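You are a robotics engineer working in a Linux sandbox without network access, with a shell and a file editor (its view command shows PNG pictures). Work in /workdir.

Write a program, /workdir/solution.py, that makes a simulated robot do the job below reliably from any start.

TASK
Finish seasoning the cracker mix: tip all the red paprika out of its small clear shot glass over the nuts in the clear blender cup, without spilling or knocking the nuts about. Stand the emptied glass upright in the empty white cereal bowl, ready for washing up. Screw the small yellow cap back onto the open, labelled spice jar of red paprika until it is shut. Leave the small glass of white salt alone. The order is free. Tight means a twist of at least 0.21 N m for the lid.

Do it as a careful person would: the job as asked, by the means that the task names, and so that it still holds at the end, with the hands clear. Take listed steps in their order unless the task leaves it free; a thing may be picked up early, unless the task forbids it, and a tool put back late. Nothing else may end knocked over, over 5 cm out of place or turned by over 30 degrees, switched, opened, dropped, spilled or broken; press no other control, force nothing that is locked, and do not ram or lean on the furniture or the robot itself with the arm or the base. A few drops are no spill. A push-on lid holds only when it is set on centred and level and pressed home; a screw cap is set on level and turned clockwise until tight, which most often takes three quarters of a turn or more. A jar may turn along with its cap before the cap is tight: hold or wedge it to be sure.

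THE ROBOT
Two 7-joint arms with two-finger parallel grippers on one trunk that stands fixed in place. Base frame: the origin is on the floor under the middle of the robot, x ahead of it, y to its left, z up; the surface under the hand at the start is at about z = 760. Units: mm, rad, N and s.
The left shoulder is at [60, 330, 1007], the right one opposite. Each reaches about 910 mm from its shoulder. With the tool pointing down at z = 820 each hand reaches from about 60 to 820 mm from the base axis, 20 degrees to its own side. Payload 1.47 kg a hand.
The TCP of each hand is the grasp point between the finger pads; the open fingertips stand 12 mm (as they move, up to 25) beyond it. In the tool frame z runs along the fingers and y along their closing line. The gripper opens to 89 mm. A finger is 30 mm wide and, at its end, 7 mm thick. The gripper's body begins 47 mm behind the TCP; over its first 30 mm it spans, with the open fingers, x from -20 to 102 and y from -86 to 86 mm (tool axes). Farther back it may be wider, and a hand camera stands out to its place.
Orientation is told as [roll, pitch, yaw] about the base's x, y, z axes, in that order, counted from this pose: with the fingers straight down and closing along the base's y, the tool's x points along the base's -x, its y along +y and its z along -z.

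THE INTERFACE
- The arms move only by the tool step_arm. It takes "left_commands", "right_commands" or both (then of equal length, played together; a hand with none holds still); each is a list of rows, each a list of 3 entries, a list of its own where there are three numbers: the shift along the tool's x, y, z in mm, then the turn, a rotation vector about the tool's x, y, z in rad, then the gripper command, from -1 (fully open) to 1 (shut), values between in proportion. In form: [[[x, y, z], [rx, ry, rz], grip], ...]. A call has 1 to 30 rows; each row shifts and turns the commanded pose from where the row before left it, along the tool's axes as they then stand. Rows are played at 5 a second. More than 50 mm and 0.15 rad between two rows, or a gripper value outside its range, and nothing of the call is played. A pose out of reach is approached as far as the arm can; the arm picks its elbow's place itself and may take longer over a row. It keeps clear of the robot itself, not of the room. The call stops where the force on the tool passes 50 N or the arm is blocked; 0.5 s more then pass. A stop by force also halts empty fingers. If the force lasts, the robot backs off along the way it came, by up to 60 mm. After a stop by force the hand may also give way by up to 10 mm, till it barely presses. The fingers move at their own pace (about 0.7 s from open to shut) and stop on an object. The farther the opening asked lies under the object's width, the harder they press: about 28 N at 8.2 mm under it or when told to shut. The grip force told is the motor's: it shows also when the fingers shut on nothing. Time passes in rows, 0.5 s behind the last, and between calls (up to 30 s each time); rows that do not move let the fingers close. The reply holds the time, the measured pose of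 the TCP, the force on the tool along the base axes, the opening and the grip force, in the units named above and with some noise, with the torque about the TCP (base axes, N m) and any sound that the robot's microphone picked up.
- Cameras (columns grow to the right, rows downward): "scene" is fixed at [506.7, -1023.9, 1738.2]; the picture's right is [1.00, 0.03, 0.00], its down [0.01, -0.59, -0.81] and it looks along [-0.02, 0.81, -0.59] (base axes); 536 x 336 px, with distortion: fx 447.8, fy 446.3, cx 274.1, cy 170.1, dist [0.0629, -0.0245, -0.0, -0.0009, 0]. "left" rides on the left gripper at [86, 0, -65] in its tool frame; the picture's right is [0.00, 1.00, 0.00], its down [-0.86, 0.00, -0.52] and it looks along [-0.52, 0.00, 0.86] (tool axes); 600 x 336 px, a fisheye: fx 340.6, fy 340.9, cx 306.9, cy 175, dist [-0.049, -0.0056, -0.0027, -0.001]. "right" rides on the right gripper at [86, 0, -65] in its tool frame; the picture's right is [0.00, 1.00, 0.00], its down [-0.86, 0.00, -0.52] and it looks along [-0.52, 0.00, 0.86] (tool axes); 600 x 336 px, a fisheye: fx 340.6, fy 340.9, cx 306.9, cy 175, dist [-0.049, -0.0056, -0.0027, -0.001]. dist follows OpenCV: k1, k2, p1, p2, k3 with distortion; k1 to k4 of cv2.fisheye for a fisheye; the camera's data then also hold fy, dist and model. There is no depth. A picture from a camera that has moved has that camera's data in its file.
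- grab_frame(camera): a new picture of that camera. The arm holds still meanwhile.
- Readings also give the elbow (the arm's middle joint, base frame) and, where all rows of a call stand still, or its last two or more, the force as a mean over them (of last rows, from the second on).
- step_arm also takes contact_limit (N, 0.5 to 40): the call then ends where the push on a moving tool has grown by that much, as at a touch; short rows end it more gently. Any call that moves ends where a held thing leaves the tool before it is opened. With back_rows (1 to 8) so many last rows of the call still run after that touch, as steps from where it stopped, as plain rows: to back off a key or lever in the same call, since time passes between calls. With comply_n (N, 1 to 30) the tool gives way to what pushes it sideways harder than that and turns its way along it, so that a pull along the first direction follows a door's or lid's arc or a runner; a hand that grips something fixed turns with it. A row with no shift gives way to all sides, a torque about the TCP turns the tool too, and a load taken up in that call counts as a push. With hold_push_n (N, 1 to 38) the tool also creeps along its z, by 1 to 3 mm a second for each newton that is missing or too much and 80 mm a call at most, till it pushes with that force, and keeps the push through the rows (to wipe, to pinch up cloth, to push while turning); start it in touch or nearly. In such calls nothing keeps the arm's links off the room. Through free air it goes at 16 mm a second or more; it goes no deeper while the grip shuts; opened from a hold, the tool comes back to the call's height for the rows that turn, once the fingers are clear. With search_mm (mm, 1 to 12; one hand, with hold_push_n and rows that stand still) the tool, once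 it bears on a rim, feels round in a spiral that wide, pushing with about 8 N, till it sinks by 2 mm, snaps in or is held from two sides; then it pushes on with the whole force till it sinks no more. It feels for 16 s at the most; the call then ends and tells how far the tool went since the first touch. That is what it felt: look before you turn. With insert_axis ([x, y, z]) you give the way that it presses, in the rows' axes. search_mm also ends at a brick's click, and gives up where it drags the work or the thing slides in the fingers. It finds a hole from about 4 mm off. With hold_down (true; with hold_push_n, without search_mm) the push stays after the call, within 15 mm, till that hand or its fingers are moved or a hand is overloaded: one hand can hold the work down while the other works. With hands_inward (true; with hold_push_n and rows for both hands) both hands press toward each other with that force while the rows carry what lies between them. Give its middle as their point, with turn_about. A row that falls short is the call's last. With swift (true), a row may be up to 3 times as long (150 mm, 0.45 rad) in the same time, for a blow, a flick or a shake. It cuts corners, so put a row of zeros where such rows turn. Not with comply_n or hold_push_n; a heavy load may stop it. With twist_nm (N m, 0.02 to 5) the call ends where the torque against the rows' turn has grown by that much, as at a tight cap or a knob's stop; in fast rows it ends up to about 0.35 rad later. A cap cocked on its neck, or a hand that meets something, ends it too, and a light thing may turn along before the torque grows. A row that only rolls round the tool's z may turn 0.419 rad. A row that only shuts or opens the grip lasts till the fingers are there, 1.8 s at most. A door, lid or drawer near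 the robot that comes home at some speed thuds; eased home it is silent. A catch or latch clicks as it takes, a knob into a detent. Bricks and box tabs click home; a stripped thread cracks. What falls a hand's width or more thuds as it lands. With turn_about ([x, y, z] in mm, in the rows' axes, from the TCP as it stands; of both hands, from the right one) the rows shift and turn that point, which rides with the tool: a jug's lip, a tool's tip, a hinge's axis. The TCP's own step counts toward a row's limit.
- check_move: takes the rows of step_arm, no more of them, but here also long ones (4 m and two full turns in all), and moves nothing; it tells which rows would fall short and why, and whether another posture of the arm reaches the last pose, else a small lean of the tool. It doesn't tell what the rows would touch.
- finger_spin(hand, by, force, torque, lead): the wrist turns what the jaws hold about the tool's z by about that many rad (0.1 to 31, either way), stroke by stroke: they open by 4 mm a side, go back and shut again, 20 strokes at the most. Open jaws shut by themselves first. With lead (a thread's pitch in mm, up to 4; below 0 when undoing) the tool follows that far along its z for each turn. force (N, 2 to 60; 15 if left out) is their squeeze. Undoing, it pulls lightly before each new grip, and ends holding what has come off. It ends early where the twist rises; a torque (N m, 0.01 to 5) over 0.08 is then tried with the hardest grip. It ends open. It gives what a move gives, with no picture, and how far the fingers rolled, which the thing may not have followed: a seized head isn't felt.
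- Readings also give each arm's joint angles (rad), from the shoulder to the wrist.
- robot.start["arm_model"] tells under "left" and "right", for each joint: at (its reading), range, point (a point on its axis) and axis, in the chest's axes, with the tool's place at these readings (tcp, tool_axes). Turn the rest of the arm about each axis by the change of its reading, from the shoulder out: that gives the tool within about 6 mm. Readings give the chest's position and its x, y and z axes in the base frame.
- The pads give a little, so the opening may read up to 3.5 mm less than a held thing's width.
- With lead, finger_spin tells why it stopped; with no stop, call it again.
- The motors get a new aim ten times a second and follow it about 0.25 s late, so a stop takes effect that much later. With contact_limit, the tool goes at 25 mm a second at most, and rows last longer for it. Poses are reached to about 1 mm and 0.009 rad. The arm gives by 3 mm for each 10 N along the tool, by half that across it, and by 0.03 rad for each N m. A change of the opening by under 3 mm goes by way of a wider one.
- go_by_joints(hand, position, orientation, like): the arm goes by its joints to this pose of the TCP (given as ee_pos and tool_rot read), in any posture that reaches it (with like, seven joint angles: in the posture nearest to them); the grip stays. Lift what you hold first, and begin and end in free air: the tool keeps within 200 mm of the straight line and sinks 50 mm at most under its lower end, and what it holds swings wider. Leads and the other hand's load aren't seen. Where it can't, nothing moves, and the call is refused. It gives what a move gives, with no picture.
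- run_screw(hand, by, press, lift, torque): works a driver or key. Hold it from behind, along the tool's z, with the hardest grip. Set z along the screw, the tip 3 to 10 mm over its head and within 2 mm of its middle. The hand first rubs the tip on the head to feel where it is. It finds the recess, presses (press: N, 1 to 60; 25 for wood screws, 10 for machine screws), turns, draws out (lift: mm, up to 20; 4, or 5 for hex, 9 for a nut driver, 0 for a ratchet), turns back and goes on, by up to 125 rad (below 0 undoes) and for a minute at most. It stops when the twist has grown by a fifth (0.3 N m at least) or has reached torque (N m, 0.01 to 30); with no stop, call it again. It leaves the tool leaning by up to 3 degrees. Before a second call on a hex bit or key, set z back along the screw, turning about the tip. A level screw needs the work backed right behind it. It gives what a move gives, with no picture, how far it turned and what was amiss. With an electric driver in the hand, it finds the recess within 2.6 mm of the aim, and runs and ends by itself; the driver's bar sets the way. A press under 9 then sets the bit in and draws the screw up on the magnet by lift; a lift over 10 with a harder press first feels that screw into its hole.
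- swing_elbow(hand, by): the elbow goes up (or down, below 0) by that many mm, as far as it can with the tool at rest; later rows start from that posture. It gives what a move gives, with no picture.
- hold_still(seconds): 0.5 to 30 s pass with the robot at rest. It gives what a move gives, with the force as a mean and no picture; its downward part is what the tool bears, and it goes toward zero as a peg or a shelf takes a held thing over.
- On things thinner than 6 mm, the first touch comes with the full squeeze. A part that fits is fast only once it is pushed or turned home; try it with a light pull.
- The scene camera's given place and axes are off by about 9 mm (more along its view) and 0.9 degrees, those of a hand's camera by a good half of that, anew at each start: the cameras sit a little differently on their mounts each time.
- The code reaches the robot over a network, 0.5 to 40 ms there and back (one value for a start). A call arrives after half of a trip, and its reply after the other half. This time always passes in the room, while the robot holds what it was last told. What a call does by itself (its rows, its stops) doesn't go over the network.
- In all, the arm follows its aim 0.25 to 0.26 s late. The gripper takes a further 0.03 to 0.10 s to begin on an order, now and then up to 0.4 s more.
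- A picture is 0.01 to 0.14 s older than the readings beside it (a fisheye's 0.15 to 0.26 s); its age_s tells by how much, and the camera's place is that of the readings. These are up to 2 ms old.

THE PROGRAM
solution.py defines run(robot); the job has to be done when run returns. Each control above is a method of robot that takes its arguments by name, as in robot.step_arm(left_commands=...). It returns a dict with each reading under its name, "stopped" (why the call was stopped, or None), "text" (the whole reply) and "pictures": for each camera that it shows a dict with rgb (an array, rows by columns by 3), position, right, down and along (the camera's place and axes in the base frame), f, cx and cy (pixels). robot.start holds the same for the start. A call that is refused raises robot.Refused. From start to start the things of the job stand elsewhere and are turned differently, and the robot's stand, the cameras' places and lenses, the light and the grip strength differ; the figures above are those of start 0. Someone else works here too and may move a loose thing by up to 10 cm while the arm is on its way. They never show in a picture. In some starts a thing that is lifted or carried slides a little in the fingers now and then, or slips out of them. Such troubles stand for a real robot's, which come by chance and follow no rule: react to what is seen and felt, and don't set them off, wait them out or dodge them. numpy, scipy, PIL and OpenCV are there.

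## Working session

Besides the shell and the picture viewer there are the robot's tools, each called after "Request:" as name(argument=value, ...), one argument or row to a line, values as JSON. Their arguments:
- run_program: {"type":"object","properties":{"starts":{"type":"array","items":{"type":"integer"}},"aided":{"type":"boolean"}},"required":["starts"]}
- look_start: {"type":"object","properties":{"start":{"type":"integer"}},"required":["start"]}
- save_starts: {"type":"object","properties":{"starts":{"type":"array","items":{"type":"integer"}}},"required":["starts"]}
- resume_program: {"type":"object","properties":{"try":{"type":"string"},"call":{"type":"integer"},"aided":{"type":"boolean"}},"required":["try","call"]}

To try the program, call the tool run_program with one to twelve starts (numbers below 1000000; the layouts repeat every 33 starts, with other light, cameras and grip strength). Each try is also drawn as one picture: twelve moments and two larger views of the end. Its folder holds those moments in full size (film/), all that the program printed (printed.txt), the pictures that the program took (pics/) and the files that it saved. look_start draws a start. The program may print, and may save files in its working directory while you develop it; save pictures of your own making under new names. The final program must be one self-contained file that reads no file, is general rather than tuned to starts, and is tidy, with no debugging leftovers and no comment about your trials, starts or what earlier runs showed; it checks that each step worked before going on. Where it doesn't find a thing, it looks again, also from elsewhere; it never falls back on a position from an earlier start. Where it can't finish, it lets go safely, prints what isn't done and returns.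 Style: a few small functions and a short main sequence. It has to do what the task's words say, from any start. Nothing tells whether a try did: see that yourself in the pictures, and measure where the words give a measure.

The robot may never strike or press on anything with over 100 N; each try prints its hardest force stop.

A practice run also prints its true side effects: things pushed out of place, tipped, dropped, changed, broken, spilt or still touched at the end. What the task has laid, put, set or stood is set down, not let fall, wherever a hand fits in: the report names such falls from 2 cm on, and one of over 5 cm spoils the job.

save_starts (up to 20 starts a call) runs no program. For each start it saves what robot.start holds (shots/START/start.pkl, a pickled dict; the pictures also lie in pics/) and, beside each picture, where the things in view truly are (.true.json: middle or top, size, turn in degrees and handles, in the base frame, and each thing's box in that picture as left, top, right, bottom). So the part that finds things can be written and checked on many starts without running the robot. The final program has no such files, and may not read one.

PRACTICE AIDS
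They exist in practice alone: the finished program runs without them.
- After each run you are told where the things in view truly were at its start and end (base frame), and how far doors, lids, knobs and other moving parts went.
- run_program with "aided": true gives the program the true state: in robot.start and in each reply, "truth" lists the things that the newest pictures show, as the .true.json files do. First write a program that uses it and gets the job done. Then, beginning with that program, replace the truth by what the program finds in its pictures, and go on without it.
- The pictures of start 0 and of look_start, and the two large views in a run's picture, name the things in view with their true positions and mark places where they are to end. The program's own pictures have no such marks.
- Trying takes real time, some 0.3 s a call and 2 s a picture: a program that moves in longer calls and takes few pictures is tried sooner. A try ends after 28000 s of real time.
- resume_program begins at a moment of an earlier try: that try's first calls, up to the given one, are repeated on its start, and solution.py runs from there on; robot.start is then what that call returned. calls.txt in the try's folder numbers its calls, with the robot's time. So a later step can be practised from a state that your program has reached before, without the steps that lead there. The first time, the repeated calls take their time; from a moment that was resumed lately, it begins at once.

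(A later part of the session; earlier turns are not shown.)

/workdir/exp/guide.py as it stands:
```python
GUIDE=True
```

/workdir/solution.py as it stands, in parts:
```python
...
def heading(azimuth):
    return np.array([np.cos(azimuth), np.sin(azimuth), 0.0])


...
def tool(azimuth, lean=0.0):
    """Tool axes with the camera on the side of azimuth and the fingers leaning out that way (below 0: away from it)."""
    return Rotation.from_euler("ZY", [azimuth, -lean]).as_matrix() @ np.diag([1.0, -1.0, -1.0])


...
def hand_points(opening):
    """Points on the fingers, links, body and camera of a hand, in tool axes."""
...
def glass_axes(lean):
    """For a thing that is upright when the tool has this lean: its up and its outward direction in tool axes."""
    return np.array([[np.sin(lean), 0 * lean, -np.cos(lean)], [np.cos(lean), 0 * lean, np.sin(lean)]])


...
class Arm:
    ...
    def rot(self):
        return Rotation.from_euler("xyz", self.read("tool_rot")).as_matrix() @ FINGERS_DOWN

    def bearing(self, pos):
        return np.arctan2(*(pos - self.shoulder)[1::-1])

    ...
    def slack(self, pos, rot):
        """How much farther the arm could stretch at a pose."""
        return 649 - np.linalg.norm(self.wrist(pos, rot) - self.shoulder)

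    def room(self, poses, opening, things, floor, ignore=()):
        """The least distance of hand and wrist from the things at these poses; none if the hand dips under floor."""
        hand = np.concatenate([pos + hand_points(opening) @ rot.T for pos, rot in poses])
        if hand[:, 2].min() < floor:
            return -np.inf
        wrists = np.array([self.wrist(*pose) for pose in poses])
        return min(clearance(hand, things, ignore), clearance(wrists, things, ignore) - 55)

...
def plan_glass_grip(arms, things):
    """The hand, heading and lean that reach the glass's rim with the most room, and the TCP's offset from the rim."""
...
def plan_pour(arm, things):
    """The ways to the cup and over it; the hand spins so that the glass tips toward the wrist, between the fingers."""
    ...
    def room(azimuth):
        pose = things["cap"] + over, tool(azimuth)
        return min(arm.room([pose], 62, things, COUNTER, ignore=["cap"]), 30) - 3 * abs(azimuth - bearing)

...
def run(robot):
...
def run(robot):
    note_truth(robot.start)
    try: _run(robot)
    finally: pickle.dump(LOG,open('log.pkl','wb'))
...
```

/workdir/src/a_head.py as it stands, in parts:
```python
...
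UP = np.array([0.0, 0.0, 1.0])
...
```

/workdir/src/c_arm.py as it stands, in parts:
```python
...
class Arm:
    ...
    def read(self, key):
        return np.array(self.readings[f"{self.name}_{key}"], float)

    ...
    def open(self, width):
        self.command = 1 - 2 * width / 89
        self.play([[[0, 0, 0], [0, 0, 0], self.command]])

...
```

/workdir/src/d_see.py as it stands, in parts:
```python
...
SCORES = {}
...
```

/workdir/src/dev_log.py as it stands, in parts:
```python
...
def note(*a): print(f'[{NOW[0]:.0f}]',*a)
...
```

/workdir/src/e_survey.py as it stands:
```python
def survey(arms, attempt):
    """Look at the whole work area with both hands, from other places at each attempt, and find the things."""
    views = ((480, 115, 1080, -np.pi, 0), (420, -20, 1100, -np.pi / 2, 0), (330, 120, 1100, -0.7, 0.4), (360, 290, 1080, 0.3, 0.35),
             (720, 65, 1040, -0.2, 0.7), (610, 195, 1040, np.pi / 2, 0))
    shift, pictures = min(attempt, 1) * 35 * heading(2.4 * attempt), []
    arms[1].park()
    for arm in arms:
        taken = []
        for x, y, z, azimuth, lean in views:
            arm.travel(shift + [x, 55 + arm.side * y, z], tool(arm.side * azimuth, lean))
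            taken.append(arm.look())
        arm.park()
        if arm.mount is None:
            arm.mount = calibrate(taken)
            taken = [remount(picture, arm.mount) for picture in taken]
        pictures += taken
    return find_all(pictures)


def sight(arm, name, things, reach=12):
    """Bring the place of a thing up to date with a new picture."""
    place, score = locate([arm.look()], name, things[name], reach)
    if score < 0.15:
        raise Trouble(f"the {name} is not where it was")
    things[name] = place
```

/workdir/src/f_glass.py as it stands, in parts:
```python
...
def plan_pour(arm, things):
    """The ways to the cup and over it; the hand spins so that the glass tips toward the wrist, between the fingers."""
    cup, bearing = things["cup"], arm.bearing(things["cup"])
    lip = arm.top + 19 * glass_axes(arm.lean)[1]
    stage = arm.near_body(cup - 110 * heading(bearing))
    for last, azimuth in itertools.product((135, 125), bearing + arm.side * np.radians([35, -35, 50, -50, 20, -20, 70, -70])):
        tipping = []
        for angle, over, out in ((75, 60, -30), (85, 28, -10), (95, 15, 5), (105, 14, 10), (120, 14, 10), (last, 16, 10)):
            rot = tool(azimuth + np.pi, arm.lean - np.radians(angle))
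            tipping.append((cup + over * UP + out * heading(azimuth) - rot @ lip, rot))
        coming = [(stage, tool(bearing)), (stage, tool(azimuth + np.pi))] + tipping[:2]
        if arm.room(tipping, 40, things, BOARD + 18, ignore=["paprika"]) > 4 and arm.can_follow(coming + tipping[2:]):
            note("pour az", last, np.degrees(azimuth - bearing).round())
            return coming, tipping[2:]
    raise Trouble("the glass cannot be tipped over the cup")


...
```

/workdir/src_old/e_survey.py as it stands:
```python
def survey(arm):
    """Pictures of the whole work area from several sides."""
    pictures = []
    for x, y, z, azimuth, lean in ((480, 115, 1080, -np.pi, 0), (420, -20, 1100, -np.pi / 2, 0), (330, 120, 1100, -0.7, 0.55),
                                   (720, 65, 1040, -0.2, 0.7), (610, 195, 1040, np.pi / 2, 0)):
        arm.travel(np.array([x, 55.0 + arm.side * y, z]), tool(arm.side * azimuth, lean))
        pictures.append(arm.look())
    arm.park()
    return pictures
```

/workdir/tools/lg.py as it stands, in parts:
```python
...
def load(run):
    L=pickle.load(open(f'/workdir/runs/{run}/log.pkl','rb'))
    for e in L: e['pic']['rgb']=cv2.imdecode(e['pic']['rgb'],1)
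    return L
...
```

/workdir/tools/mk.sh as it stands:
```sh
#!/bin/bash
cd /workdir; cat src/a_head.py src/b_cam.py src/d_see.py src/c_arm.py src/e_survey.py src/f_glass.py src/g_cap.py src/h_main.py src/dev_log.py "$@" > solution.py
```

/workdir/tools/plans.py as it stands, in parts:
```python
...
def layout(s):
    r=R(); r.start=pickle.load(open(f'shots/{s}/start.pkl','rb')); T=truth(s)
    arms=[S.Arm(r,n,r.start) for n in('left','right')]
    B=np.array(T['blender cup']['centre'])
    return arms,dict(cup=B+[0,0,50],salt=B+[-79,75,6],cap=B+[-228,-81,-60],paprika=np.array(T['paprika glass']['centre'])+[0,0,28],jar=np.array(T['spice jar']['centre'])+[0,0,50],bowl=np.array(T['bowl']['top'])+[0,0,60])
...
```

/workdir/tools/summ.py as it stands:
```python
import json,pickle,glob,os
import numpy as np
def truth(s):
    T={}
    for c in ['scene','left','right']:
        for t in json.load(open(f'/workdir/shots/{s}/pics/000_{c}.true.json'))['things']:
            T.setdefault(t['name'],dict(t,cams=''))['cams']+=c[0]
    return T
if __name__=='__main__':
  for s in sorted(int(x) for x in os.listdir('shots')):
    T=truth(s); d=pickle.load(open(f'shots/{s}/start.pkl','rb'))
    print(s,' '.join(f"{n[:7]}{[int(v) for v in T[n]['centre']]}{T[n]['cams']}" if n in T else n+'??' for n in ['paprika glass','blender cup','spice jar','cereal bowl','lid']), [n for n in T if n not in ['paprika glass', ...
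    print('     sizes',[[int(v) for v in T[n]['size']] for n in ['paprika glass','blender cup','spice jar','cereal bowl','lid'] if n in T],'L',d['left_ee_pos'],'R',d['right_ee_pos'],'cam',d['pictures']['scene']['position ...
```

```bash
cd /workdir && sed -i 's/    if name in ("cup", "bowl"):/    if name == "cup":/' src/d_see.py && tools/mk.sh exp/guide.py && python3 -c "import solution" && cat > tools/pourplan.py <<'EOF'
import sys; sys.path[:0]=['/workdir','/workdir/tools']
import solution as S, numpy as np
from plans import layout
arms,th=layout(8)
for a in arms:
  for lean in (30,45,60,70):
    o=''
    for cx in (648,748):
      for cy in (51,151):
        B=np.array([cx,cy,888.]); t=dict(cup=B,salt=B+[-79,75,-44])
        a.lean=np.radians(lean); a.top=np.array([4,0,3.]) if lean>50 else np.array([6,0,-2.8]); got=[]
        def cf(poses): got.append(min(a.slack(*p) for p in poses)); return got[-1]>0
        a.can_follow=cf; msg=[]; S.note=lambda *x: msg.extend(x)
        try: S.plan_pour(a,t)
        except S.Trouble: msg=['FAIL']
        o+=f' | {cx},{cy} {msg[1:]} {np.round(got[-1:])}'
    print(a.name,lean,o)
EOF
python3 tools/pourplan.py
```

```text
left 30  | 648,51 [] [] | 648,151 [] [] | 748,51 [] [] | 748,151 [] []
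left 45  | 648,51 [135, np.float64(35.0)] [131.] | 648,151 [135, np.float64(35.0)] [163.] | 748,51 [135, np.float64(35.0)] [70.] | 748,151 [135, np.float64(35.0)] [77.]
left 60  | 648,51 [135, np.float64(35.0)] [108.] | 648,151 [135, np.float64(35.0)] [142.] | 748,51 [135, np.float64(35.0)] [21.] | 748,151 [135, np.float64(35.0)] [51.]
left 70  | 648,51 [135, np.float64(35.0)] [72.] | 648,151 [135, np.float64(35.0)] [105.] | 748,51 [] [-36.] | 748,151 [135, np.float64(35.0)] [15.]
right 30  | 648,51 [] [] | 648,151 [] [] | 748,51 [] [] | 748,151 [] []
right 45  | 648,51 [135, np.float64(-35.0)] [85.] | 648,151 [135, np.float64(-35.0)] [53.] | 748,51 [135, np.float64(-35.0)] [27.] | 748,151 [] [-96.]
right 60  | 648,51 [135, np.float64(-35.0)] [61.] | 648,151 [135, np.float64(-35.0)] [5.] | 748,51 [] [-64.] | 748,151 [] [-115.]
right 70  | 648,51 [135, np.float64(-35.0)] [25.] | 648,151 [] [-52.] | 748,51 [] [-78.] | 748,151 [] [-129.]
```

```bash
cd /workdir && cat > tools/pourplan2.py <<'EOF'
import sys; sys.path[:0]=['/workdir','/workdir/tools']
import solution as S, numpy as np
from plans import layout
np.set_printoptions(precision=0,suppress=True,linewidth=200)
for s in range(33):
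    arms,th=layout(s)
    a,az,lean,off=S.plan_glass_grip(arms,th); rot=S.tool(az,lean); top=rot.T@-off; cup=th['cup']; b=a.bearing(cup); o=''
    for d in (35,0):
      azm=b+a.side*np.radians(d); P=[]
      for angle,over,out in ((75, 60, -30), (85, 28, -10), (95, 15, 5), (105, 14, 10), (120, 14, 10), (135, 16, 10)):
        r=S.tool(azm+np.pi,lean-np.radians(angle)); P.append((cup+over*S.UP+out*S.heading(azm)-r@(top+19*S.glass_axes(lean)[1]),r))
      o+=f" {np.array([a.slack(*p) for p in P])} {np.array([a.room([p],40,th,806,['paprika']) for p in P])}"
    print(s,a.name[0],round(np.degrees(lean)),cup[:2],th['paprika'],o)
EOF
python3 tools/pourplan2.py
```

```text
0 l 60 [748. 101.] [894. 123. 816.]  [ 40.  71.  96. 121. 151. 165.] [61. 28. 13. 11. 10. 10.] [ 58.  94. 123. 151. 181. 183.] [61. 28. 13. 11. 10. 10.]
1 l 50 [698. 151.] [662. 289. 844.]  [131. 158. 178. 197. 217. 224.] [56. 25. 12. 12. 13. 16.] [156. 187. 208. 227. 239. 231.] [56. 25. 12. 12. 13. 16.]
2 l 45 [698.  51.] [791.  97. 844.]  [114. 137. 152. 167. 183. 186.] [52. 21. 10. 11. 14.  9.] [142. 167. 181. 193. 196. 200.] [52. 21. 10. 11.  3.  4.]
3 l 45 [698.  51.] [689. 152. 844.]  [114. 137. 152. 167. 183. 186.] [52. 21. 10. 11. 14.  9.] [142. 167. 181. 194. 197. 200.] [52. 21. 10. 11.  3.  4.]
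4 l 45 [748.  51.] [835. 145. 844.]  [ 70.  92. 107. 121. 137. 141.] [52. 21. 10. 11. 14.  9.] [ 98. 121. 135. 147. 151. 154.] [52. 21. 10. 11.  6.  6.]
5 r 45 [698. 101.] [759. -26. 844.]  [ 43.  65.  80.  94. 110. 114.] [52. 21. 10. 11. 14.  9.] [ 71.  94. 108. 120. 124. 127.] [52. 21. 10. 11. 14.  9.]
6 l 55 [698.  51.] [848.  86. 816.]  [ 84. 113. 136. 158. 183. 194.] [59. 27. 14. 12. 12. 13.] [106. 139. 165. 189. 211. 203.] [59. 27. 14. 12.  6.  3.]
7 r 45 [648.  51.] [717. -55. 844.]  [110. 133. 148. 163. 179. 182.] [52. 21. 10. 11. 14.  9.] [138. 163. 177. 189. 192. 196.] [52. 21. 10. 11. 14.  9.]
8 r 60 [748.  51.] [895. -47. 816.]  [-18.  12.  36.  60.  90. 105.] [61. 28. 13. 11. 10. 10.] [ -0.  34.  62.  90. 120. 123.] [61. 28. 13. 11. 10. 10.]
9 r 45 [698. 101.] [755.   2. 844.]  [ 43.  65.  80.  94. 110. 114.] [52. 21. 10. 11. 14.  9.] [ 71.  94. 108. 120. 124. 127.] [52. 21. 10. 11. 14.  9.]
10 l 55 [698. 101.] [742. 191. 844.]  [101. 131. 154. 176. 201. 212.] [59. 27. 14. 12. 12. 13.] [123. 158. 183. 208. 229. 221.] [59. 27. 14. 12. 11.  9.]
11 l 45 [648. 151.] [719. 285. 844.]  [191. 216. 233. 248. 263. 265.] [52. 21. 10. 11. 14.  9.] [220. 247. 263. 275. 276. 282.] [52. 21. 10. 11. 14.  9.]
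12 r 55 [648. 101.] [797.  73. 816.]  [ 53.  82. 104. 125. 151. 162.] [59. 27. 14. 12. 12. 13.] [ 74. 107. 132. 156. 178. 171.] [59. 27. 14. 12. 12. 13.]
13 r 45 [648.  51.] [716. -51. 844.]  [110. 133. 148. 163. 179. 182.] [52. 21. 10. 11. 14.  9.] [138. 163. 177. 189. 192. 196.] [52. 21. 10. 11. 14.  9.]
14 r 45 [698.  51.] [789. -81. 844.]  [ 69.  91. 106. 121. 137. 140.] [52. 21. 10. 11. 14.  9.] [ 97. 120. 134. 147. 151. 153.] [52. 21. 10. 11. 14.  9.]
15 l 45 [698. 101.] [724. 218. 844.]  [132. 155. 171. 185. 201. 204.] [52. 21. 10. 11. 14.  9.] [160. 185. 200. 212. 215. 219.] [52. 21. 10. 11.  4.  9.]
16 r 60 [748.  51.] [897. -48. 816.]  [-18.  12.  36.  60.  90. 105.] [61. 28. 13. 11. 10. 10.] [ -0.  34.  62.  90. 120. 123.] [61. 28. 13. 11. 10. 10.]
17 l 45 [748. 101.] [773. 221. 844.]  [ 86. 109. 124. 138. 154. 158.] [52. 21. 10. 11. 14.  9.] [114. 138. 152. 165. 168. 171.] [52. 21. 10. 11. 12.  9.]
18 r 45 [748. 101.] [833. -21. 844.]  [ 3. 24. 38. 53. 69. 73.] [52. 21. 10. 11. 14.  9.] [30. 52. 66. 78. 83. 85.] [52. 21. 10. 11. 14.  9.]
19 r 45 [698.  51.] [761. -66. 844.]  [ 69.  91. 106. 121. 137. 140.] [52. 21. 10. 11. 14.  9.] [ 97. 120. 134. 147. 151. 153.] [52. 21. 10. 11. 14.  9.]
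20 r 55 [698. 101.] [848. -14. 816.]  [ 14.  42.  64.  85. 110. 122.] [59. 27. 14. 12. 12. 13.] [ 35.  67.  92. 115. 137. 132.] [59. 27. 14. 12. 12. 13.]
21 r 45 [698. 101.] [758.  -8. 844.]  [ 43.  65.  80.  94. 110. 114.] [52. 21. 10. 11. 14.  9.] [ 71.  94. 108. 120. 124. 127.] [52. 21. 10. 11. 14.  9.]
22 r 45 [698. 101.] [792. -41. 844.]  [ 43.  65.  80.  94. 110. 114.] [52. 21. 10. 11. 14.  9.] [ 71.  94. 108. 120. 124. 127.] [52. 21. 10. 11. 14.  9.]
23 l 55 [748. 101.] [778. 193. 844.]  [ 56.  86. 108. 129. 155. 166.] [59. 27. 14. 12. 12. 13.] [ 78. 111. 136. 160. 182. 175.] [59. 27. 14. 12. 12. 12.]
24 l 45 [698.  51.] [738. 150. 844.]  [114. 137. 152. 167. 183. 186.] [52. 21. 10. 11. 14.  9.] [142. 167. 181. 194. 197. 200.] [52. 21. 10. 11.  3.  4.]
25 l 55 [648. 101.] [793.  88. 816.]  [145. 176. 200. 222. 247. 257.] [59. 27. 14. 12. 12. 13.] [167. 203. 229. 254. 275. 265.] [59. 27. 14. 12.  9.  7.]
26 l 45 [748. 101.] [785. 204. 844.]  [ 86. 109. 124. 138. 154. 158.] [52. 21. 10. 11. 14.  9.] [114. 138. 152. 165. 168. 171.] [52. 21. 10. 11. 12.  9.]
27 r 55 [698. 101.] [848.  17. 816.]  [ 14.  42.  64.  85. 111. 122.] [59. 27. 14. 12. 12. 13.] [ 35.  67.  92. 115. 138. 132.] [59. 27. 14. 12. 12. 13.]
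28 l 45 [698. 101.] [774. 241. 844.]  [132. 155. 171. 185. 201. 204.] [52. 21. 10. 11. 14.  9.] [160. 185. 200. 212. 215. 219.] [52. 21. 10. 11. 10.  9.]
29 r 45 [698. 101.] [768. -25. 844.]  [ 43.  65.  80.  94. 110. 114.] [52. 21. 10. 11. 14.  9.] [ 71.  94. 108. 120. 124. 127.] [52. 21. 10. 11. 14.  9.]
30 r 45 [698. 101.] [785. -30. 844.]  [ 43.  65.  80.  94. 110. 114.] [52. 21. 10. 11. 14.  9.] [ 71.  94. 108. 120. 124. 127.] [52. 21. 10. 11. 14.  9.]
31 l 45 [698.  51.] [790. 155. 844.]  [114. 137. 152. 167. 183. 186.] [52. 21. 10. 11. 14.  9.] [142. 167. 181. 193. 196. 200.] [52. 21. 10. 11.  3.  4.]
32 r 45 [698.  51.] [784. -50. 844.]  [ 69.  91. 106. 121. 137. 140.] [52. 21. 10. 11. 14.  9.] [ 97. 121. 135. 147. 151. 154.] [52. 21. 10. 11. 14.  9.]
```

```bash
cd /workdir && python3 - <<'EOF'
f=open('src/f_glass.py').read()
old=f[f.index('    for last, azimuth in'):f.index('        coming = ')]
new='''    for lift, azimuth in itertools.product((0, 8, 16, 24), bearing + arm.side * np.radians([35, -35, 20, -20, 50, -50, 0])):
        tipping = []
        for angle, over, out in ((75, 55, -70), (85, 28, -25), (95, 15, 3), (105, 14, 10), (120, 14, 10), (135, 16, 10)):
            rot = tool(azimuth + np.pi, arm.lean - np.radians(angle))
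            tipping.append((cup + (over + lift) * UP + out * heading(azimuth) - rot @ lip, rot))
'''
f=f.replace(old,new).replace('note("pour az", last,','note("pour az", lift,')
open('src/f_glass.py','w').write(f)
EOF
tools/mk.sh exp/guide.py; python3 tools/pourplan.py
```

```text
left 30  | 648,51 [] [] | 648,151 [] [] | 748,51 [] [] | 748,151 [] []
left 45  | 648,51 [0, np.float64(35.0)] [131.] | 648,151 [0, np.float64(35.0)] [163.] | 748,51 [0, np.float64(35.0)] [77.] | 748,151 [0, np.float64(35.0)] [77.]
left 60  | 648,51 [0, np.float64(35.0)] [131.] | 648,151 [0, np.float64(35.0)] [163.] | 748,51 [0, np.float64(35.0)] [52.] | 748,151 [0, np.float64(35.0)] [77.]
left 70  | 648,51 [0, np.float64(35.0)] [103.] | 648,151 [0, np.float64(35.0)] [136.] | 748,51 [0, np.float64(35.0)] [17.] | 748,151 [0, np.float64(35.0)] [47.]
right 30  | 648,51 [] [] | 648,151 [] [] | 748,51 [] [] | 748,151 [] []
right 45  | 648,51 [0, np.float64(-35.0)] [85.] | 648,151 [0, np.float64(-35.0)] [77.] | 748,51 [0, np.float64(-35.0)] [57.] | 748,151 [0, np.float64(-35.0)] [6.]
right 60  | 648,51 [0, np.float64(-35.0)] [85.] | 648,151 [0, np.float64(-35.0)] [35.] | 748,51 [0, np.float64(-35.0)] [10.] | 748,151 [] [-22.]
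right 70  | 648,51 [0, np.float64(-35.0)] [56.] | 648,151 [0, np.float64(-35.0)] [0.] | 748,51 [] [-17.] | 748,151 [] [-67.]
```

Request:
run_program(
  starts=[8,11,5],
  aided=true,
)

```text
start 8: the program crashed; ended at 7 s after 4 calls; force stops 0; side effects: none; picture: runs/015_start8/film.png
truly, at the start (base frame, mm): paprika glass middle [895.0, -47.0, 788.0], turned 76.0 degrees; blender cup middle [748.0, 51.0, 838.0], turned -90.0 degrees; bowl top [407.0, -284.0, 768.0], turned -49.0 degrees; spice jar middle [466.0, 330.0, 810.0], turned 170.0 degrees; dehydrator timer dial middle [879.0, -628.0, 975.0], turned to 0.0 degrees (shut 0.0, open 300.0)
truly, at the end (base frame, mm): paprika glass middle [895.0, -47.0, 788.0], turned 76.0 degrees; blender cup middle [748.0, 51.0, 838.0], turned -90.0 degrees; bowl top [407.0, -284.0, 768.0], turned -49.0 degrees; spice jar middle [466.0, 330.0, 810.0], turned 170.0 degrees; salt glass middle [669.0, 126.0, 816.0], turned -90.0 degrees; macadamia nut middle [718.0, 53.0, 867.0], turned 6.0 degrees; macadamia nut middle [724.0, 69.0, 865.0], turned 160.0 degrees; macadamia nut middle [736.0, 83.0, 861.0], turned 24.0 degrees; macadamia nut middle [753.0, 86.0, 864.0], turned 174.0 degrees; macadamia nut middle [741.0, 56.0, 860.0], turned 30.0 degrees; macadamia nut middle [732.0, 39.0, 859.0], turned 166.0 degrees; macadamia nut middle [758.0, 67.0, 861.0], turned 39.0 degrees; lid middle [520.0, -30.0, 769.0], turned -90.0 degrees; macadamia nut middle [738.0, 18.0, 862.0], turned 95.0 degrees; macadamia nut middle [752.0, 34.0, 862.0], turned 25.0 degrees; macadamia nut middle [772.0, 81.0, 861.0], turned -33.0 degrees
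truly, parts that move: dehydrator timer dial turns from 0 (shut) to 300 (open) degrees: 0 at the start, 0 to 0 on the way, 0 at the end
Traceback (most recent call last):
  File "solution.py", line 896, in run
    try: _run(robot)
         ~~~~^^^^^^^
  File "solution.py", line 815, in run
    things = things or survey(arms, next(surveys))
                       ~~~~~~^^^^^^^^^^^^^^^^^^^^^
  File "solution.py", line 484, in survey
    taken.append(arm.look())
                 ~~~~~~~~^^
  File "solution.py", line 857, in dev_look
    try: p=_look(self)
           ~~~~~^^^^^^
  File "solution.py", line 471, in look
    return dict(picture, free=unhidden(picture, self.pos, self.rot, self.read("grip_width"), self.command == 1))
                              ~~~~~~~~^^^^^^^^^^^^^^^^^^^^^^^^^^^^^^^^^^^^^^^^^^^^^^^^^^^^^^^^^^^^^^^^^^^^^^^^^
  File "solution.py", line 146, in unhidden
    points = hand_points(round(opening))
                         ~~~~~^^^^^^^^^
TypeError: type numpy.ndarray doesn't define __round__ method

start 11: the program crashed; ended at 6 s after 4 calls; force stops 0; side effects: none; picture: runs/015_start11/film.png
truly, at the start (base frame, mm): paprika glass middle [719.0, 285.0, 816.0], turned 102.0 degrees; blender cup middle [648.0, 151.0, 838.0], turned -90.0 degrees; bowl top [315.0, -261.0, 768.0], turned 19.0 degrees; spice jar middle [257.0, 224.0, 810.0], turned -121.0 degrees; salt glass middle [569.0, 226.0, 816.0], turned -90.0 degrees; macadamia nut middle [653.0, 186.0, 864.0], turned 174.0 degrees; macadamia nut middle [641.0, 156.0, 860.0], turned 30.0 degrees; macadamia nut middle [658.0, 167.0, 861.0], turned 39.0 degrees; macadamia nut middle [638.0, 118.0, 862.0], turned 95.0 degrees; macadamia nut middle [652.0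, 134.0, 862.0], turned 25.0 degrees; macadamia nut middle [672.0, 181.0, 861.0], turned -33.0 degrees; macadamia nut middle [671.0, 157.0, 868.0], turned -2.0 degrees; macadamia nut middle [654.0, 114.0, 871.0], turned 177.0 degrees; macadamia nut middle [672.0, 140.0, 868.0], turned -2.0 degrees
truly, at the end (base frame, mm): paprika glass middle [719.0, 285.0, 816.0], turned 102.0 degrees; blender cup middle [648.0, 151.0, 838.0], turned -90.0 degrees; bowl top [315.0, -261.0, 768.0], turned 19.0 degrees; spice jar middle [257.0, 224.0, 810.0], turned -121.0 degrees; macadamia nut middle [618.0, 153.0, 867.0], turned 6.0 degrees; macadamia nut middle [636.0, 183.0, 861.0], turned 24.0 degrees; macadamia nut middle [632.0, 139.0, 859.0], turned 166.0 degrees; macadamia nut middle [641.0, 156.0, 860.0], turned 30.0 degrees; macadamia nut middle [638.0, 118.0, 862.0], turned 95.0 degrees; macadamia nut middle [653.0, 186.0, 864.0], turned 174.0 degrees; macadamia nut middle [654.0, 114.0, 871.0], turned 177.0 degrees; macadamia nut middle [652.0, 134.0, 862.0], turned 25.0 degrees; macadamia nut middle [658.0, 167.0, 861.0], turned 39.0 degrees; macadamia nut middle [671.0, 157.0, 868.0], turned -2.0 degrees; salt glass middle [569.0, 226.0, 816.0], turned -90.0 degrees; macadamia nut middle [672.0, 140.0, 868.0], turned -2.0 degrees
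Traceback (most recent call last):
  File "solution.py", line 896, in run
    try: _run(robot)
         ~~~~^^^^^^^
  File "solution.py", line 815, in run
    things = things or survey(arms, next(surveys))
                       ~~~~~~^^^^^^^^^^^^^^^^^^^^^
  File "solution.py", line 484, in survey
    taken.append(arm.look())
                 ~~~~~~~~^^
  File "solution.py", line 857, in dev_look
    try: p=_look(self)
           ~~~~~^^^^^^
  File "solution.py", line 471, in look
    return dict(picture, free=unhidden(picture, self.pos, self.rot, self.read("grip_width"), self.command == 1))
                              ~~~~~~~~^^^^^^^^^^^^^^^^^^^^^^^^^^^^^^^^^^^^^^^^^^^^^^^^^^^^^^^^^^^^^^^^^^^^^^^^^
  File "solution.py", line 146, in unhidden
    points = hand_points(round(opening))
                         ~~~~~^^^^^^^^^
TypeError: type numpy.ndarray doesn't define __round__ method

start 5: the program crashed; ended at 6 s after 4 calls; force stops 0; side effects: none; picture: runs/015_start5/film.png
truly, at the start (base frame, mm): paprika glass middle [759.0, -26.0, 816.0], turned -7.0 degrees; blender cup middle [698.0, 101.0, 838.0], turned -90.0 degrees; bowl top [386.0, -327.0, 768.0], turned -101.0 degrees; spice jar middle [300.0, 328.0, 810.0], turned -157.0 degrees; salt glass middle [619.0, 176.0, 816.0], turned -90.0 degrees
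truly, at the end (base frame, mm): paprika glass middle [759.0, -26.0, 816.0], turned -7.0 degrees; blender cup middle [698.0, 101.0, 838.0], turned -90.0 degrees; bowl top [386.0, -327.0, 768.0], turned -101.0 degrees; spice jar middle [300.0, 328.0, 810.0], turned -157.0 degrees; salt glass middle [619.0, 176.0, 816.0], turned -90.0 degrees; macadamia nut middle [686.0, 133.0, 861.0], turned 24.0 degrees; macadamia nut middle [691.0, 106.0, 860.0], turned 30.0 degrees; macadamia nut middle [703.0, 136.0, 864.0], turned 174.0 degrees; macadamia nut middle [688.0, 68.0, 862.0], turned 95.0 degrees; macadamia nut middle [708.0, 117.0, 861.0], turned 39.0 degrees; macadamia nut middle [702.0, 84.0, 862.0], turned 25.0 degrees; macadamia nut middle [704.0, 64.0, 871.0], turned 177.0 degrees; macadamia nut middle [721.0, 107.0, 868.0], turned -2.0 degrees; macadamia nut middle [722.0, 131.0, 861.0], turned -33.0 degrees; macadamia nut middle [722.0, 90.0, 868.0], turned -2.0 degrees; macadamia nut middle [724.0, 69.0, 870.0], turned 39.0 degrees
Traceback (most recent call last):
  File "solution.py", line 896, in run
    try: _run(robot)
         ~~~~^^^^^^^
  File "solution.py", line 815, in run
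    things = things or survey(arms, next(surveys))
                       ~~~~~~^^^^^^^^^^^^^^^^^^^^^
  File "solution.py", line 484, in survey
    taken.append(arm.look())
                 ~~~~~~~~^^
  File "solution.py", line 857, in dev_look
    try: p=_look(self)
           ~~~~~^^^^^^
  File "solution.py", line 471, in look
    return dict(picture, free=unhidden(picture, self.pos, self.rot, self.read("grip_width"), self.command == 1))
                              ~~~~~~~~^^^^^^^^^^^^^^^^^^^^^^^^^^^^^^^^^^^^^^^^^^^^^^^^^^^^^^^^^^^^^^^^^^^^^^^^^
  File "solution.py", line 146, in unhidden
    points = hand_points(round(opening))
                         ~~~~~^^^^^^^^^
TypeError: type numpy.ndarray doesn't define __round__ method
```

```bash
cd /workdir && python3 - <<'EOF'
f=open('src/f_glass.py').read()
old=f[f.index('    for lift, azimuth in'):f.index('        coming = ')]
new='''    azimuths = bearing + arm.side * np.radians([35, -35, 20, -20, 50, -50, 0])
    for (last, beyond), azimuth in itertools.product(((135, 10), (135, 0), (128, 0), (128, -10), (121, -10)), azimuths):
        tipping = []
        for angle, over, out in ((75, 55, -70), (85, 28, -25), (95, 15, 0), (105, 14, beyond), (120, 14, beyond), (last, 16, beyond)):
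            rot = tool(azimuth + np.pi, arm.lean - np.radians(angle))
            tipping.append((cup + over * UP + out * heading(azimuth) - rot @ lip, rot))
'''
f=f.replace(old,new).replace('note("pour az", lift,','note("pour az", last, beyond,')
open('src/f_glass.py','w').write(f)
d=open('src/d_see.py').read().replace('hand_points(round(opening))','hand_points(int(opening))')
open('src/d_see.py','w').write(d)
EOF
cat > tools/mock.py <<'EOF'
"""dry run with a kinematic stand-in, to catch python errors"""
import sys,os; sys.path[:0]=['/workdir','/workdir/tools']
import solution as S, numpy as np, pickle
from scipy.spatial.transform import Rotation as Ro
from plans import layout
s=int(sys.argv[1]); _,TH=layout(s); start=pickle.load(open(f'/workdir/shots/{s}/start.pkl','rb')); os.chdir('/tmp')
class R:
    class Refused(Exception): pass
    def __init__(m):
        m.start=start; m.r={k:v for k,v in start.items() if k!='pictures'}; m.r.update(stopped=None,text='')
    def pose(m,h): return np.array(m.r[h+'_ee_pos'],float),Ro.from_euler('xyz',m.r[h+'_tool_rot']).as_matrix()@S.FINGERS_DOWN
    def set(m,h,p,R): m.r[h+'_ee_pos']=list(p); m.r[h+'_tool_rot']=list(Ro.from_matrix(R@S.FINGERS_DOWN).as_euler('xyz'))
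    def step_arm(m,**k):
        m.r['stopped']=None; m.r['time_s']+=1
        for h in('left','right'):
            rows=k.get(h+'_commands',[]); assert len(rows)<=30
            for i,(d,w,g) in enumerate(rows):
                assert np.linalg.norm(d)<=50 and np.linalg.norm(w)<=.15 and -1<=g<=1
                p,R=m.pose(h); m.set(h,p+R@d,R@Ro.from_rotvec(w).as_matrix()); m.r[h+'_grip_width']=max(40,(1-g)*44.5)
                if k.get('contact_limit',9)<5 and i>13: m.r['stopped']='touch'; break
                if abs(w[2]-.04)<1e-9: m.r[h+'_torque']=[0,0,m.r[h+'_torque'][2]+.2]
        return dict(m.r)
    def go_by_joints(m,hand,position,orientation,like=None): m.r[hand+'_ee_pos']=position; m.r[hand+'_tool_rot']=orientation; m.r['stopped']=None; return dict(m.r)
    def hold_still(m,seconds): m.r['stopped']=None; return dict(m.r)
    def check_move(m,**k): return dict(text='every row is in reach')
    def grab_frame(m,camera):
        p,R=m.pose(camera); q=dict(start['pictures'][camera],position=p+R@[86,0,-65],right=R[:,1],down=R@[-.857,0,-.515],along=R@[-.515,0,.857]); return dict(m.r,pictures={camera:q})
pre='_' if hasattr(S,'_locate') else ''
def wrap(name,f):
    o=getattr(S,pre+name if hasattr(S,pre+name) else name)
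    def g(*a,**k):
        if name not in done: done.add(name); o(*a,**k)
        return f(*a,**k)
    setattr(S,pre+name if hasattr(S,pre+name) else name,g)
done={'calibrate','find_all'}
wrap('calibrate',lambda p:np.zeros(6)); wrap('find_all',lambda *p:dict(TH)); wrap('locate',lambda p,n,near,r:(near,1.)); wrap('red_share',lambda *a:0)
wrap('fit' if pre else 'fit_held',lambda p,a,b,n,t,l:(t,l))
if pre: S.SCORES.update({n:1 for n in TH})
S.run(R())
EOF
tools/mk.sh exp/guide.py; python3 tools/pourplan.py | cut -c1-250; python3 tools/mock.py 8 | cut -c1-200
```

```text
left 30  | 648,51 [121, -10, np.float64(35.0)] [131.] | 648,151 [121, -10, np.float64(35.0)] [163.] | 748,51 [121, -10, np.float64(35.0)] [77.] | 748,151 [121, -10, np.float64(35.0)] [77.]
left 45  | 648,51 [135, 10, np.float64(35.0)] [131.] | 648,151 [135, 10, np.float64(35.0)] [163.] | 748,51 [135, 10, np.float64(35.0)] [77.] | 748,151 [135, 10, np.float64(35.0)] [77.]
left 60  | 648,51 [135, 10, np.float64(35.0)] [131.] | 648,151 [135, 10, np.float64(35.0)] [163.] | 748,51 [135, 10, np.float64(35.0)] [52.] | 748,151 [135, 10, np.float64(35.0)] [77.]
left 70  | 648,51 [135, 10, np.float64(35.0)] [103.] | 648,151 [135, 10, np.float64(35.0)] [136.] | 748,51 [135, 10, np.float64(35.0)] [17.] | 748,151 [135, 10, np.float64(35.0)] [47.]
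right 30  | 648,51 [121, -10, np.float64(-35.0)] [85.] | 648,151 [121, -10, np.float64(-35.0)] [77.] | 748,51 [121, -10, np.float64(-35.0)] [77.] | 748,151 [121, -10, np.float64(-35.0)] [36.]
right 45  | 648,51 [135, 10, np.float64(-35.0)] [85.] | 648,151 [135, 10, np.float64(-35.0)] [77.] | 748,51 [135, 10, np.float64(-35.0)] [57.] | 748,151 [135, 10, np.float64(-35.0)] [6.]
right 60  | 648,51 [135, 10, np.float64(-35.0)] [85.] | 648,151 [135, 10, np.float64(-35.0)] [35.] | 748,51 [135, 10, np.float64(-35.0)] [10.] | 748,151 [] [-15.]
right 70  | 648,51 [135, 10, np.float64(-35.0)] [56.] | 648,151 [135, 10, np.float64(-35.0)] [0.] | 748,51 [] [-9.] | 748,151 [] [-60.]
[2] found {'cup': (1, [748.0, 51.0, 888.0]), 'salt': (1, [669.0, 126.0, 844.0]), 'cap': (1, [520.0, -30.0, 778.0]), 'paprika': (1, [895.0, -47.0, 816.0]), 'jar': (1, [466.0, 330.0, 860.0]), 'bowl': (1
[4] #12 locate paprika pick_glass score 1.00 shift 0.0 err [nan nan]
[5] #13 locate paprika pick_glass score 1.00 shift 0.0 err [nan nan]
[8] #14 held paprika centre [-24.21  -0.    22.06] lean 60 
[9] #15 locate cup pour score 1.00 shift 0.0 err [nan nan]
[9] #16 held paprika centre [-24.21  -0.    22.06] lean 60 
[9] pour az 135 10 -35.0
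[15] #17 held paprika centre [-24.21  -0.    22.06] lean 60 
[15] red 0
[16] #18 locate bowl stand_in_bowl score 1.00 shift 0.0 err [nan nan]
[17] #19 locate bowl stand_in_bowl score 1.00 shift 0.0 err [nan nan]
[17] #20 held paprika centre [-24.21  -0.    22.06] lean 60 
[19] set down [ 0.   0.  -0.2]
[21] #21 locate salt season score 1.00 shift 0.0 err [nan nan]
[21] standing [ 407. -284.  824.] 1.0
[22] #22 locate cap pick_cap score 1.00 shift 0.0 err [nan nan]
[23] #23 locate cap pick_cap score 1.00 shift 0.0 err [nan nan]
[26] #24 held cap centre [ 0.  0. 17.] lean 0 
[28] holder right 90.0 [ 0.9  1.  -0.   1.5  2.2  0.9 -2.6]
[28] #25 locate jar hold_jar score 1.00 shift 0.0 err [nan nan]
[29] #26 locate jar hold_jar score 1.00 shift 0.0 err [nan nan]
[31] #27 locate jar hold_jar score 1.00 shift 0.0 err [nan nan]
[32] #28 held cap centre [ 0.  0. 17.] lean 0 
[34] touch [ 0.    0.   13.57] 5.571428571428328
[89] #29 held cap centre [ 0.  0. 17.] lean 0 
[89] turned 745.0 4.0 0.0
[93] tighten -0.01 [0.  0.1 0.2 0.3 0.4] [0.   0.   0.83] [-0.01 -0.01  0.04]
Done
```

Request:
run_program(
  starts=[8,11,5],
  aided=true,
)

```text
start 8: the program ran to its end; ended at 281 s after 174 calls; force stops 0; side effects: none; picture: runs/016_start8/film.png
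truly, at the start (base frame, mm): paprika glass middle [895.0, -47.0, 788.0], turned 76.0 degrees; blender cup middle [748.0, 51.0, 838.0], turned -90.0 degrees; bowl top [407.0, -284.0, 768.0], turned -49.0 degrees; spice jar middle [466.0, 330.0, 810.0], turned 170.0 degrees; dehydrator timer dial middle [879.0, -628.0, 975.0], turned to 0.0 degrees (shut 0.0, open 300.0)
truly, at the end (base frame, mm): paprika glass middle [405.0, -279.0, 796.0], turned 126.0 degrees; blender cup middle [748.0, 51.0, 838.0], turned -90.0 degrees; bowl top [407.0, -284.0, 768.0], turned -49.0 degrees; spice jar middle [466.0, 330.0, 810.0], turned 169.0 degrees; lid middle [466.0, 330.0, 855.0], turned 167.0 degrees; cereal bowl middle [407.0, -284.0, 794.0], turned -49.0 degrees
truly, parts that move: dehydrator timer dial turns from 0 (shut) to 300 (open) degrees: 0 at the start, 0 to 0 on the way, 0 at the end; blender beater turns from 0 (shut) to 360 (open) degrees: -0 at the start, -0 to -0 on the way, -0 at the end; pulse button slides from 0 (shut) to 3 (open) mm: -0 at the start, -0 to -0 on the way, -0 at the end; blender switch turns from 0 (shut) to 60 (open) degrees: 0 at the start, 0 to 0 on the way, 0 at the end
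[58] found {'cap': (0.71, [1.0, -0.5, 0.0]), 'bowl': (0.65, [0.0, 1.5, 0.0]), 'salt': (0.42, [0.5, -0.5, 0.0]), 'cup': (0.38, [4.0, -3.5, 0.0]), 'paprika': (0.35, [1.0, 0.0, 0.0]), 'jar': (0.23, [1.0, -0.5, 0.0])}
[91] #12 locate paprika pick_glass score 0.34 shift 1.5 err [-0.5  0. ]
[94] #13 locate paprika pick_glass score 0.38 shift 0.5 err [-0.5 -0.5]
[103] #14 held paprika centre [-26.35   0.    24.54] lean 57 true [-24.46  -0.3   22.03] tilt 0 tool 60
[108] #15 locate cup pour score 0.56 shift 1.0 err [ 3.  -3.5]
[108]    GUIDED
[109] #16 held paprika centre [-25.76   0.    24.43] lean 57 true [-24.64   0.23  22.02] tilt 27 tool 33
[109] pour az 135 10 -35.0
[141] #17 held paprika centre [-22.4    0.    29.88] lean 44 true [-18.55  -1.96  26.76] tilt 44 tool 0
[141] red 0.0
[146] #18 locate bowl stand_in_bowl score 0.60 shift 0.0 err [0.  1.5]
[149] #19 locate bowl stand_in_bowl score 0.53 shift 1.0 err [1.  1.5]
[150] #20 held paprika centre [-23.63   0.    30.23] lean 46 true [-19.29  -1.24  26.74] tilt 4 tool 44
[157] set down [ 0.5  0.8 -4.8]
[162] #21 locate salt season score 0.50 shift 4.0 err [1. 0.]
[162] standing [ 406. -279.  824.] 0.5001104211099568
[170] #22 locate cap pick_cap score 0.56 shift 0.7 err [0.5 0. ]
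[174] #23 locate cap pick_cap score 0.56 shift 1.1 err [ 0. -1.]
[184] #24 held cap centre [-0.91  0.   18.62] lean 1 true [-0.7  -0.12 17.1 ] tilt 0 tool 0
[193] holder right 90.0 [ 0.9  1.  -0.   1.5  2.2  0.9 -2.6]
[194] #25 locate jar hold_jar score 0.32 shift 0.7 err [0.5 0. ]
[198] #26 locate jar hold_jar score 0.23 shift 1.0 err [ 0.5 -1. ]
[204] #27 locate jar hold_jar score 0.15 shift 1.0 err [0.5 0. ]
[204]    GUIDED
[208] #28 held cap centre [ 1.33  0.   25.61] lean -3 true [ 0.23 -0.03 27.1 ] tilt 1 tool 0
[214] touch [ 0.3 -0.5 24.3] 7.683830249484686
[256] #29 held cap centre [ 0.39  0.   17.  ] lean -1 true [ 0.33 -0.36 17.1 ] tilt 0 tool 0
[256] turned 253.0 4.100015999994639 -0.025000000000000053
[266] tighten 0.02 [0.   0.24 0.25 0.31 0.31] [-0.02 -0.01  0.33] [-0.02  0.02 -0.33]
Done

start 11: the program ran to its end; ended at 288 s after 183 calls; force stops 0; side effects: none; picture: runs/016_start11/film.png
truly, at the start (base frame, mm): paprika glass middle [719.0, 285.0, 816.0], turned 102.0 degrees; blender cup middle [648.0, 151.0, 838.0], turned -90.0 degrees; bowl top [315.0, -261.0, 768.0], turned 19.0 degrees; spice jar middle [257.0, 224.0, 810.0], turned -121.0 degrees; salt glass middle [569.0, 226.0, 816.0], turned -90.0 degrees; macadamia nut middle [653.0, 186.0, 864.0], turned 174.0 degrees; macadamia nut middle [641.0, 156.0, 860.0], turned 30.0 degrees; macadamia nut middle [658.0, 167.0, 861.0], turned 39.0 degrees; macadamia nut middle [638.0, 118.0, 862.0], turned 95.0 degrees; macadamia nut middle [652.0, 134.0, 862.0], turned 25.0 degrees; macadamia nut middle [672.0, 181.0, 861.0], turned -33.0 degrees; macadamia nut middle [671.0, 157.0, 868.0], turned -2.0 degrees; macadamia nut middle [654.0, 114.0, 871.0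], turned 177.0 degrees; macadamia nut middle [672.0, 140.0, 868.0], turned -2.0 degrees
truly, at the end (base frame, mm): blender cup middle [648.0, 151.0, 838.0], turned -90.0 degrees; spice jar middle [258.0, 224.0, 810.0], turned -122.0 degrees; lid middle [258.0, 224.0, 855.0], turned 105.0 degrees; salt glass middle [569.0, 226.0, 816.0], turned -90.0 degrees; blender beater middle [560.0, 570.0, 788.0], turned to -0.0 degrees (shut 0.0, open 360.0); black blender lid middle [560.0, 570.0, 783.0], turned -70.0 degrees; macadamia nut middle [641.0, 156.0, 860.0], turned 29.0 degrees; teaspoon middle [597.0, 46.0, 795.0], turned 36.0 degrees; macadamia nut middle [653.0, 134.0, 862.0], turned 26.0 degrees
truly, parts that move: blender beater turns from 0 (shut) to 360 (open) degrees: -0 at the start, -0 to -0 on the way, -0 at the end; dehydrator heat dial turns from 0 (shut) to 300 (open) degrees: 0 at the start, 0 to 0 on the way, 0 at the end; blender switch turns from 0 (shut) to 60 (open) degrees: 0 at the start, 0 to 0 on the way, 0 at the end; pulse button slides from 0 (shut) to 3 (open) mm: -0 at the start, -0 to -0 on the way, -0 at the end
 approached as far as the arm can: row 1 (row 1: the arm would meet the other arm; short by 32.0 mm and 0.0 rad)', "right joints allow a turn about the tool's z of: [0.0, -0.349]", 'head pan, tilt: [0.15, 0.967]']
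[284] [(array([ 320.3,  539. , 1079.6]), array(60.), array([-0.69, -0.49,  0.01,  2.18,  0.01,  1.45, -0.  ])), (array([213.4, 196.1, 928.3]), array(65.), array([ 1.05,  0.18,  0.54,  2.29, -1.72,  0.99,  2.35]))] {'paprika': ([317.0, -261.0, 796.0], 0), 'cup': ([648.0, 151.0, 838.0], 0), 'bowl': ([315.0, -261.0, 794], 0), 'jar': ([258.0, 224.0, 810.0], 0), 'salt': ([569.0, 226.0, 816.0], 0), 'cap': ([258.0, 224.0, 855.0], 0)}
[285] let go [(array([ 320.3,  539. , 1079.6]), None), (array([213.4, 196.1, 928.4]), None)]
Trouble: the right arm fell 62 mm short
[285] at ['survey:479', 'park:426', 'travel:412', 'move:402'] ['right hand out of reach, approached as far as the arm can: row 1 (row 1: the arm would meet the other arm; short by 30.0 mm and 0.0 rad)', "right joints allow a turn about the tool's z of: [0.0, -0.349]", 'head pan, tilt: [0.15, 0.967]']
[285] [(array([ 320.3,  539. , 1079.6]), array(60.), array([-0.69, -0.49,  0.01,  2.18,  0.01,  1.45, -0.  ])), (array([213.5, 196.1, 928.4]), array(65.), array([ 1.05,  0.18,  0.54,  2.29, -1.72,  0.99,  2.35]))] {'paprika': ([317.0, -261.0, 796.0], 0), 'cup': ([648.0, 151.0, 838.0], 0), 'bowl': ([315.0, -261.0, 794], 0), 'jar': ([258.0, 224.0, 810.0], 0), 'salt': ([569.0, 226.0, 816.0], 0), 'cap': ([258.0, 224.0, 855.0], 0)}
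[286] let go [(array([ 320.3,  539. , 1079.6]), None), (array([213.5, 196.1, 928.4]), None)]
Trouble: the right arm fell 62 mm short
[287] at ['survey:479', 'park:426', 'travel:412', 'move:402'] ['right hand out of reach, approached as far as the arm can: row 1 (row 1: the arm would meet the other arm; short by 31.0 mm and 0.0 rad)', "right joints allow a turn about the tool's z of: [0.0, -0.349]", 'head pan, tilt: [0.15, 0.967]']
[287] [(array([ 320.3,  539. , 1079.6]), array(60.), array([-0.69, -0.49,  0.01,  2.18,  0.01,  1.45, -0.  ])), (array([213.5, 196.1, 928.4]), array(65.), array([ 1.05,  0.18,  0.54,  2.29, -1.72,  0.99,  2.35]))] {'paprika': ([317.0, -261.0, 796.0], 0), 'cup': ([648.0, 151.0, 838.0], 0), 'bowl': ([315.0, -261.0, 794], 0), 'jar': ([258.0, 224.0, 810.0], 0), 'salt': ([569.0, 226.0, 816.0], 0), 'cap': ([258.0, 224.0, 855.0], 0)}
[288] let go [(array([ 320.3,  539. , 1079.6]), None), (array([213.4, 196.1, 928.4]), None)]
Not done: screw the cap tight

start 5: the program ran to its end; ended at 286 s after 176 calls; force stops 0; side effects: none; picture: runs/016_start5/film.png
truly, at the start (base frame, mm): paprika glass middle [759.0, -26.0, 816.0], turned -7.0 degrees; blender cup middle [698.0, 101.0, 838.0], turned -90.0 degrees; bowl top [386.0, -327.0, 768.0], turned -101.0 degrees; spice jar middle [300.0, 328.0, 810.0], turned -157.0 degrees; salt glass middle [619.0, 176.0, 816.0], turned -90.0 degrees
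truly, at the end (base frame, mm): paprika glass middle [386.0, -327.0, 796.0], turned -150.0 degrees; blender cup middle [698.0, 101.0, 838.0], turned -90.0 degrees; bowl top [386.0, -327.0, 768.0], turned -101.0 degrees; spice jar middle [301.0, 328.0, 810.0], turned -158.0 degrees; lid middle [301.0, 328.0, 855.0], turned -177.0 degrees; cereal bowl middle [386.0, -327.0, 794.0], turned -101.0 degrees; blender beater middle [610.0, 520.0, 788.0], turned to -0.0 degrees (shut 0.0, open 360.0); black blender lid middle [610.0, 520.0, 783.0], turned -70.0 degrees
truly, parts that move: blender beater turns from 0 (shut) to 360 (open) degrees: -0 at the start, -0 to -0 on the way, -0 at the end; dehydrator heat dial turns from 0 (shut) to 300 (open) degrees: 0 at the start, 0 to 0 on the way, 0 at the end; pulse button slides from 0 (shut) to 3 (open) mm: -0 at the start, -0 to -0 on the way, -0 at the end; blender switch turns from 0 (shut) to 60 (open) degrees: 0 at the start, 0 to 0 on the way, 0 at the end; blender drive turns from 0 (shut) to 360 (open) degrees: 0 at the start, 0 to 0 on the way, 0 at the end; safety pin slides from 0 (shut) to 11 (open) mm: -0 at the start, -0 to -0 on the way, -0 at the end
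[59] found {'cap': (0.74, [0.0, -1.0, 0.0]), 'bowl': (0.58, [-1.5, 2.5, 0.0]), 'paprika': (0.47, [0.5, 0.0, 0.0]), 'salt': (0.45, [1.0, 0.5, 0.0]), 'cup': (0.4, [4.5, -4.0, 0.0]), 'jar': (0.2, [0.5, 0.0, 0.0])}
[59]    GUIDED cup
[95] #12 locate paprika pick_glass score 0.38 shift 1.6 err [-1.  -0.5]
[98] #13 locate paprika pick_glass score 0.41 shift 0.7 err [-0.5 -1. ]
[107] #14 held paprika centre [-16.55   0.    20.69] lean 43 true [-13.44  -0.38  17.67] tilt 1 tool 45
[111] #15 locate cup pour score 0.56 shift 5.0 err [ 3. -4.]
[111]    GUIDED
[112] #16 held paprika centre [-6.65  0.    8.51] lean 44 true [-13.49  -0.24  17.7 ] tilt 12 tool 33
[112] pour az 135 0 -35.0
[143] #17 held paprika centre [-5.67  0.   10.37] lean 42 true [-12.43  -1.07  17.78] tilt 42 tool 0
[143] red 0.0
[150] #18 locate bowl stand_in_bowl score 0.62 shift 0.0 err [-1.5  2.5]
[152] #19 locate bowl stand_in_bowl score 0.54 shift 0.0 err [-1.5  2.5]
[154] #20 held paprika centre [-14.19   0.    18.31] lean 44 true [-12.88  -0.93  17.86] tilt 2 tool 42
[161] set down [ 0.5 -0.5 -0.4]
[166] #21 locate salt season score 0.56 shift 2.1 err [0. 1.]
[166] standing [ 386. -326.  824.] 0.5606892773453473
[174] #22 locate cap pick_cap score 0.58 shift 1.1 err [ 1.  -0.5]
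[177] #23 locate cap pick_cap score 0.56 shift 0.0 err [ 1.  -0.5]
[185] #24 held cap centre [ 0.24  0.   16.99] lean 0 true [-0.79 -0.09 17.  ] tilt 0 tool 0
[195] holder right 110.0 [ 1.2  0.9 -0.3  1.7  2.1  1.2 -2.5]
[196] #25 locate jar hold_jar score 0.30 shift 0.5 err [0.5 0.5]
[198] #26 locate jar hold_jar score 0.24 shift 1.5 err [ 0.5 -1. ]
[204] #27 locate jar hold_jar score 0.16 shift 2.2 err [ 0.5 -3. ]
[204]    GUIDED
[210] #28 held cap centre [-1.04  0.   14.58] lean -1 true [-0.94  0.51 14.3 ] tilt 0 tool 0
[216] touch [-1.2  1.1 11.5] 5.928086949083308
[259] #29 held cap centre [ 1.84  0.   16.33] lean -2 true [-0.22 -0.46 17.7 ] tilt 0 tool 0
[259] turned 253.0 5.3636850019875055 -0.03833333333333336
[271] tighten 0.0 [0.   0.22 0.24 0.28 0.31 0.34] [-0.02 -0.04  0.36] [ 0.03 -0.09 -0.34]
Done
```

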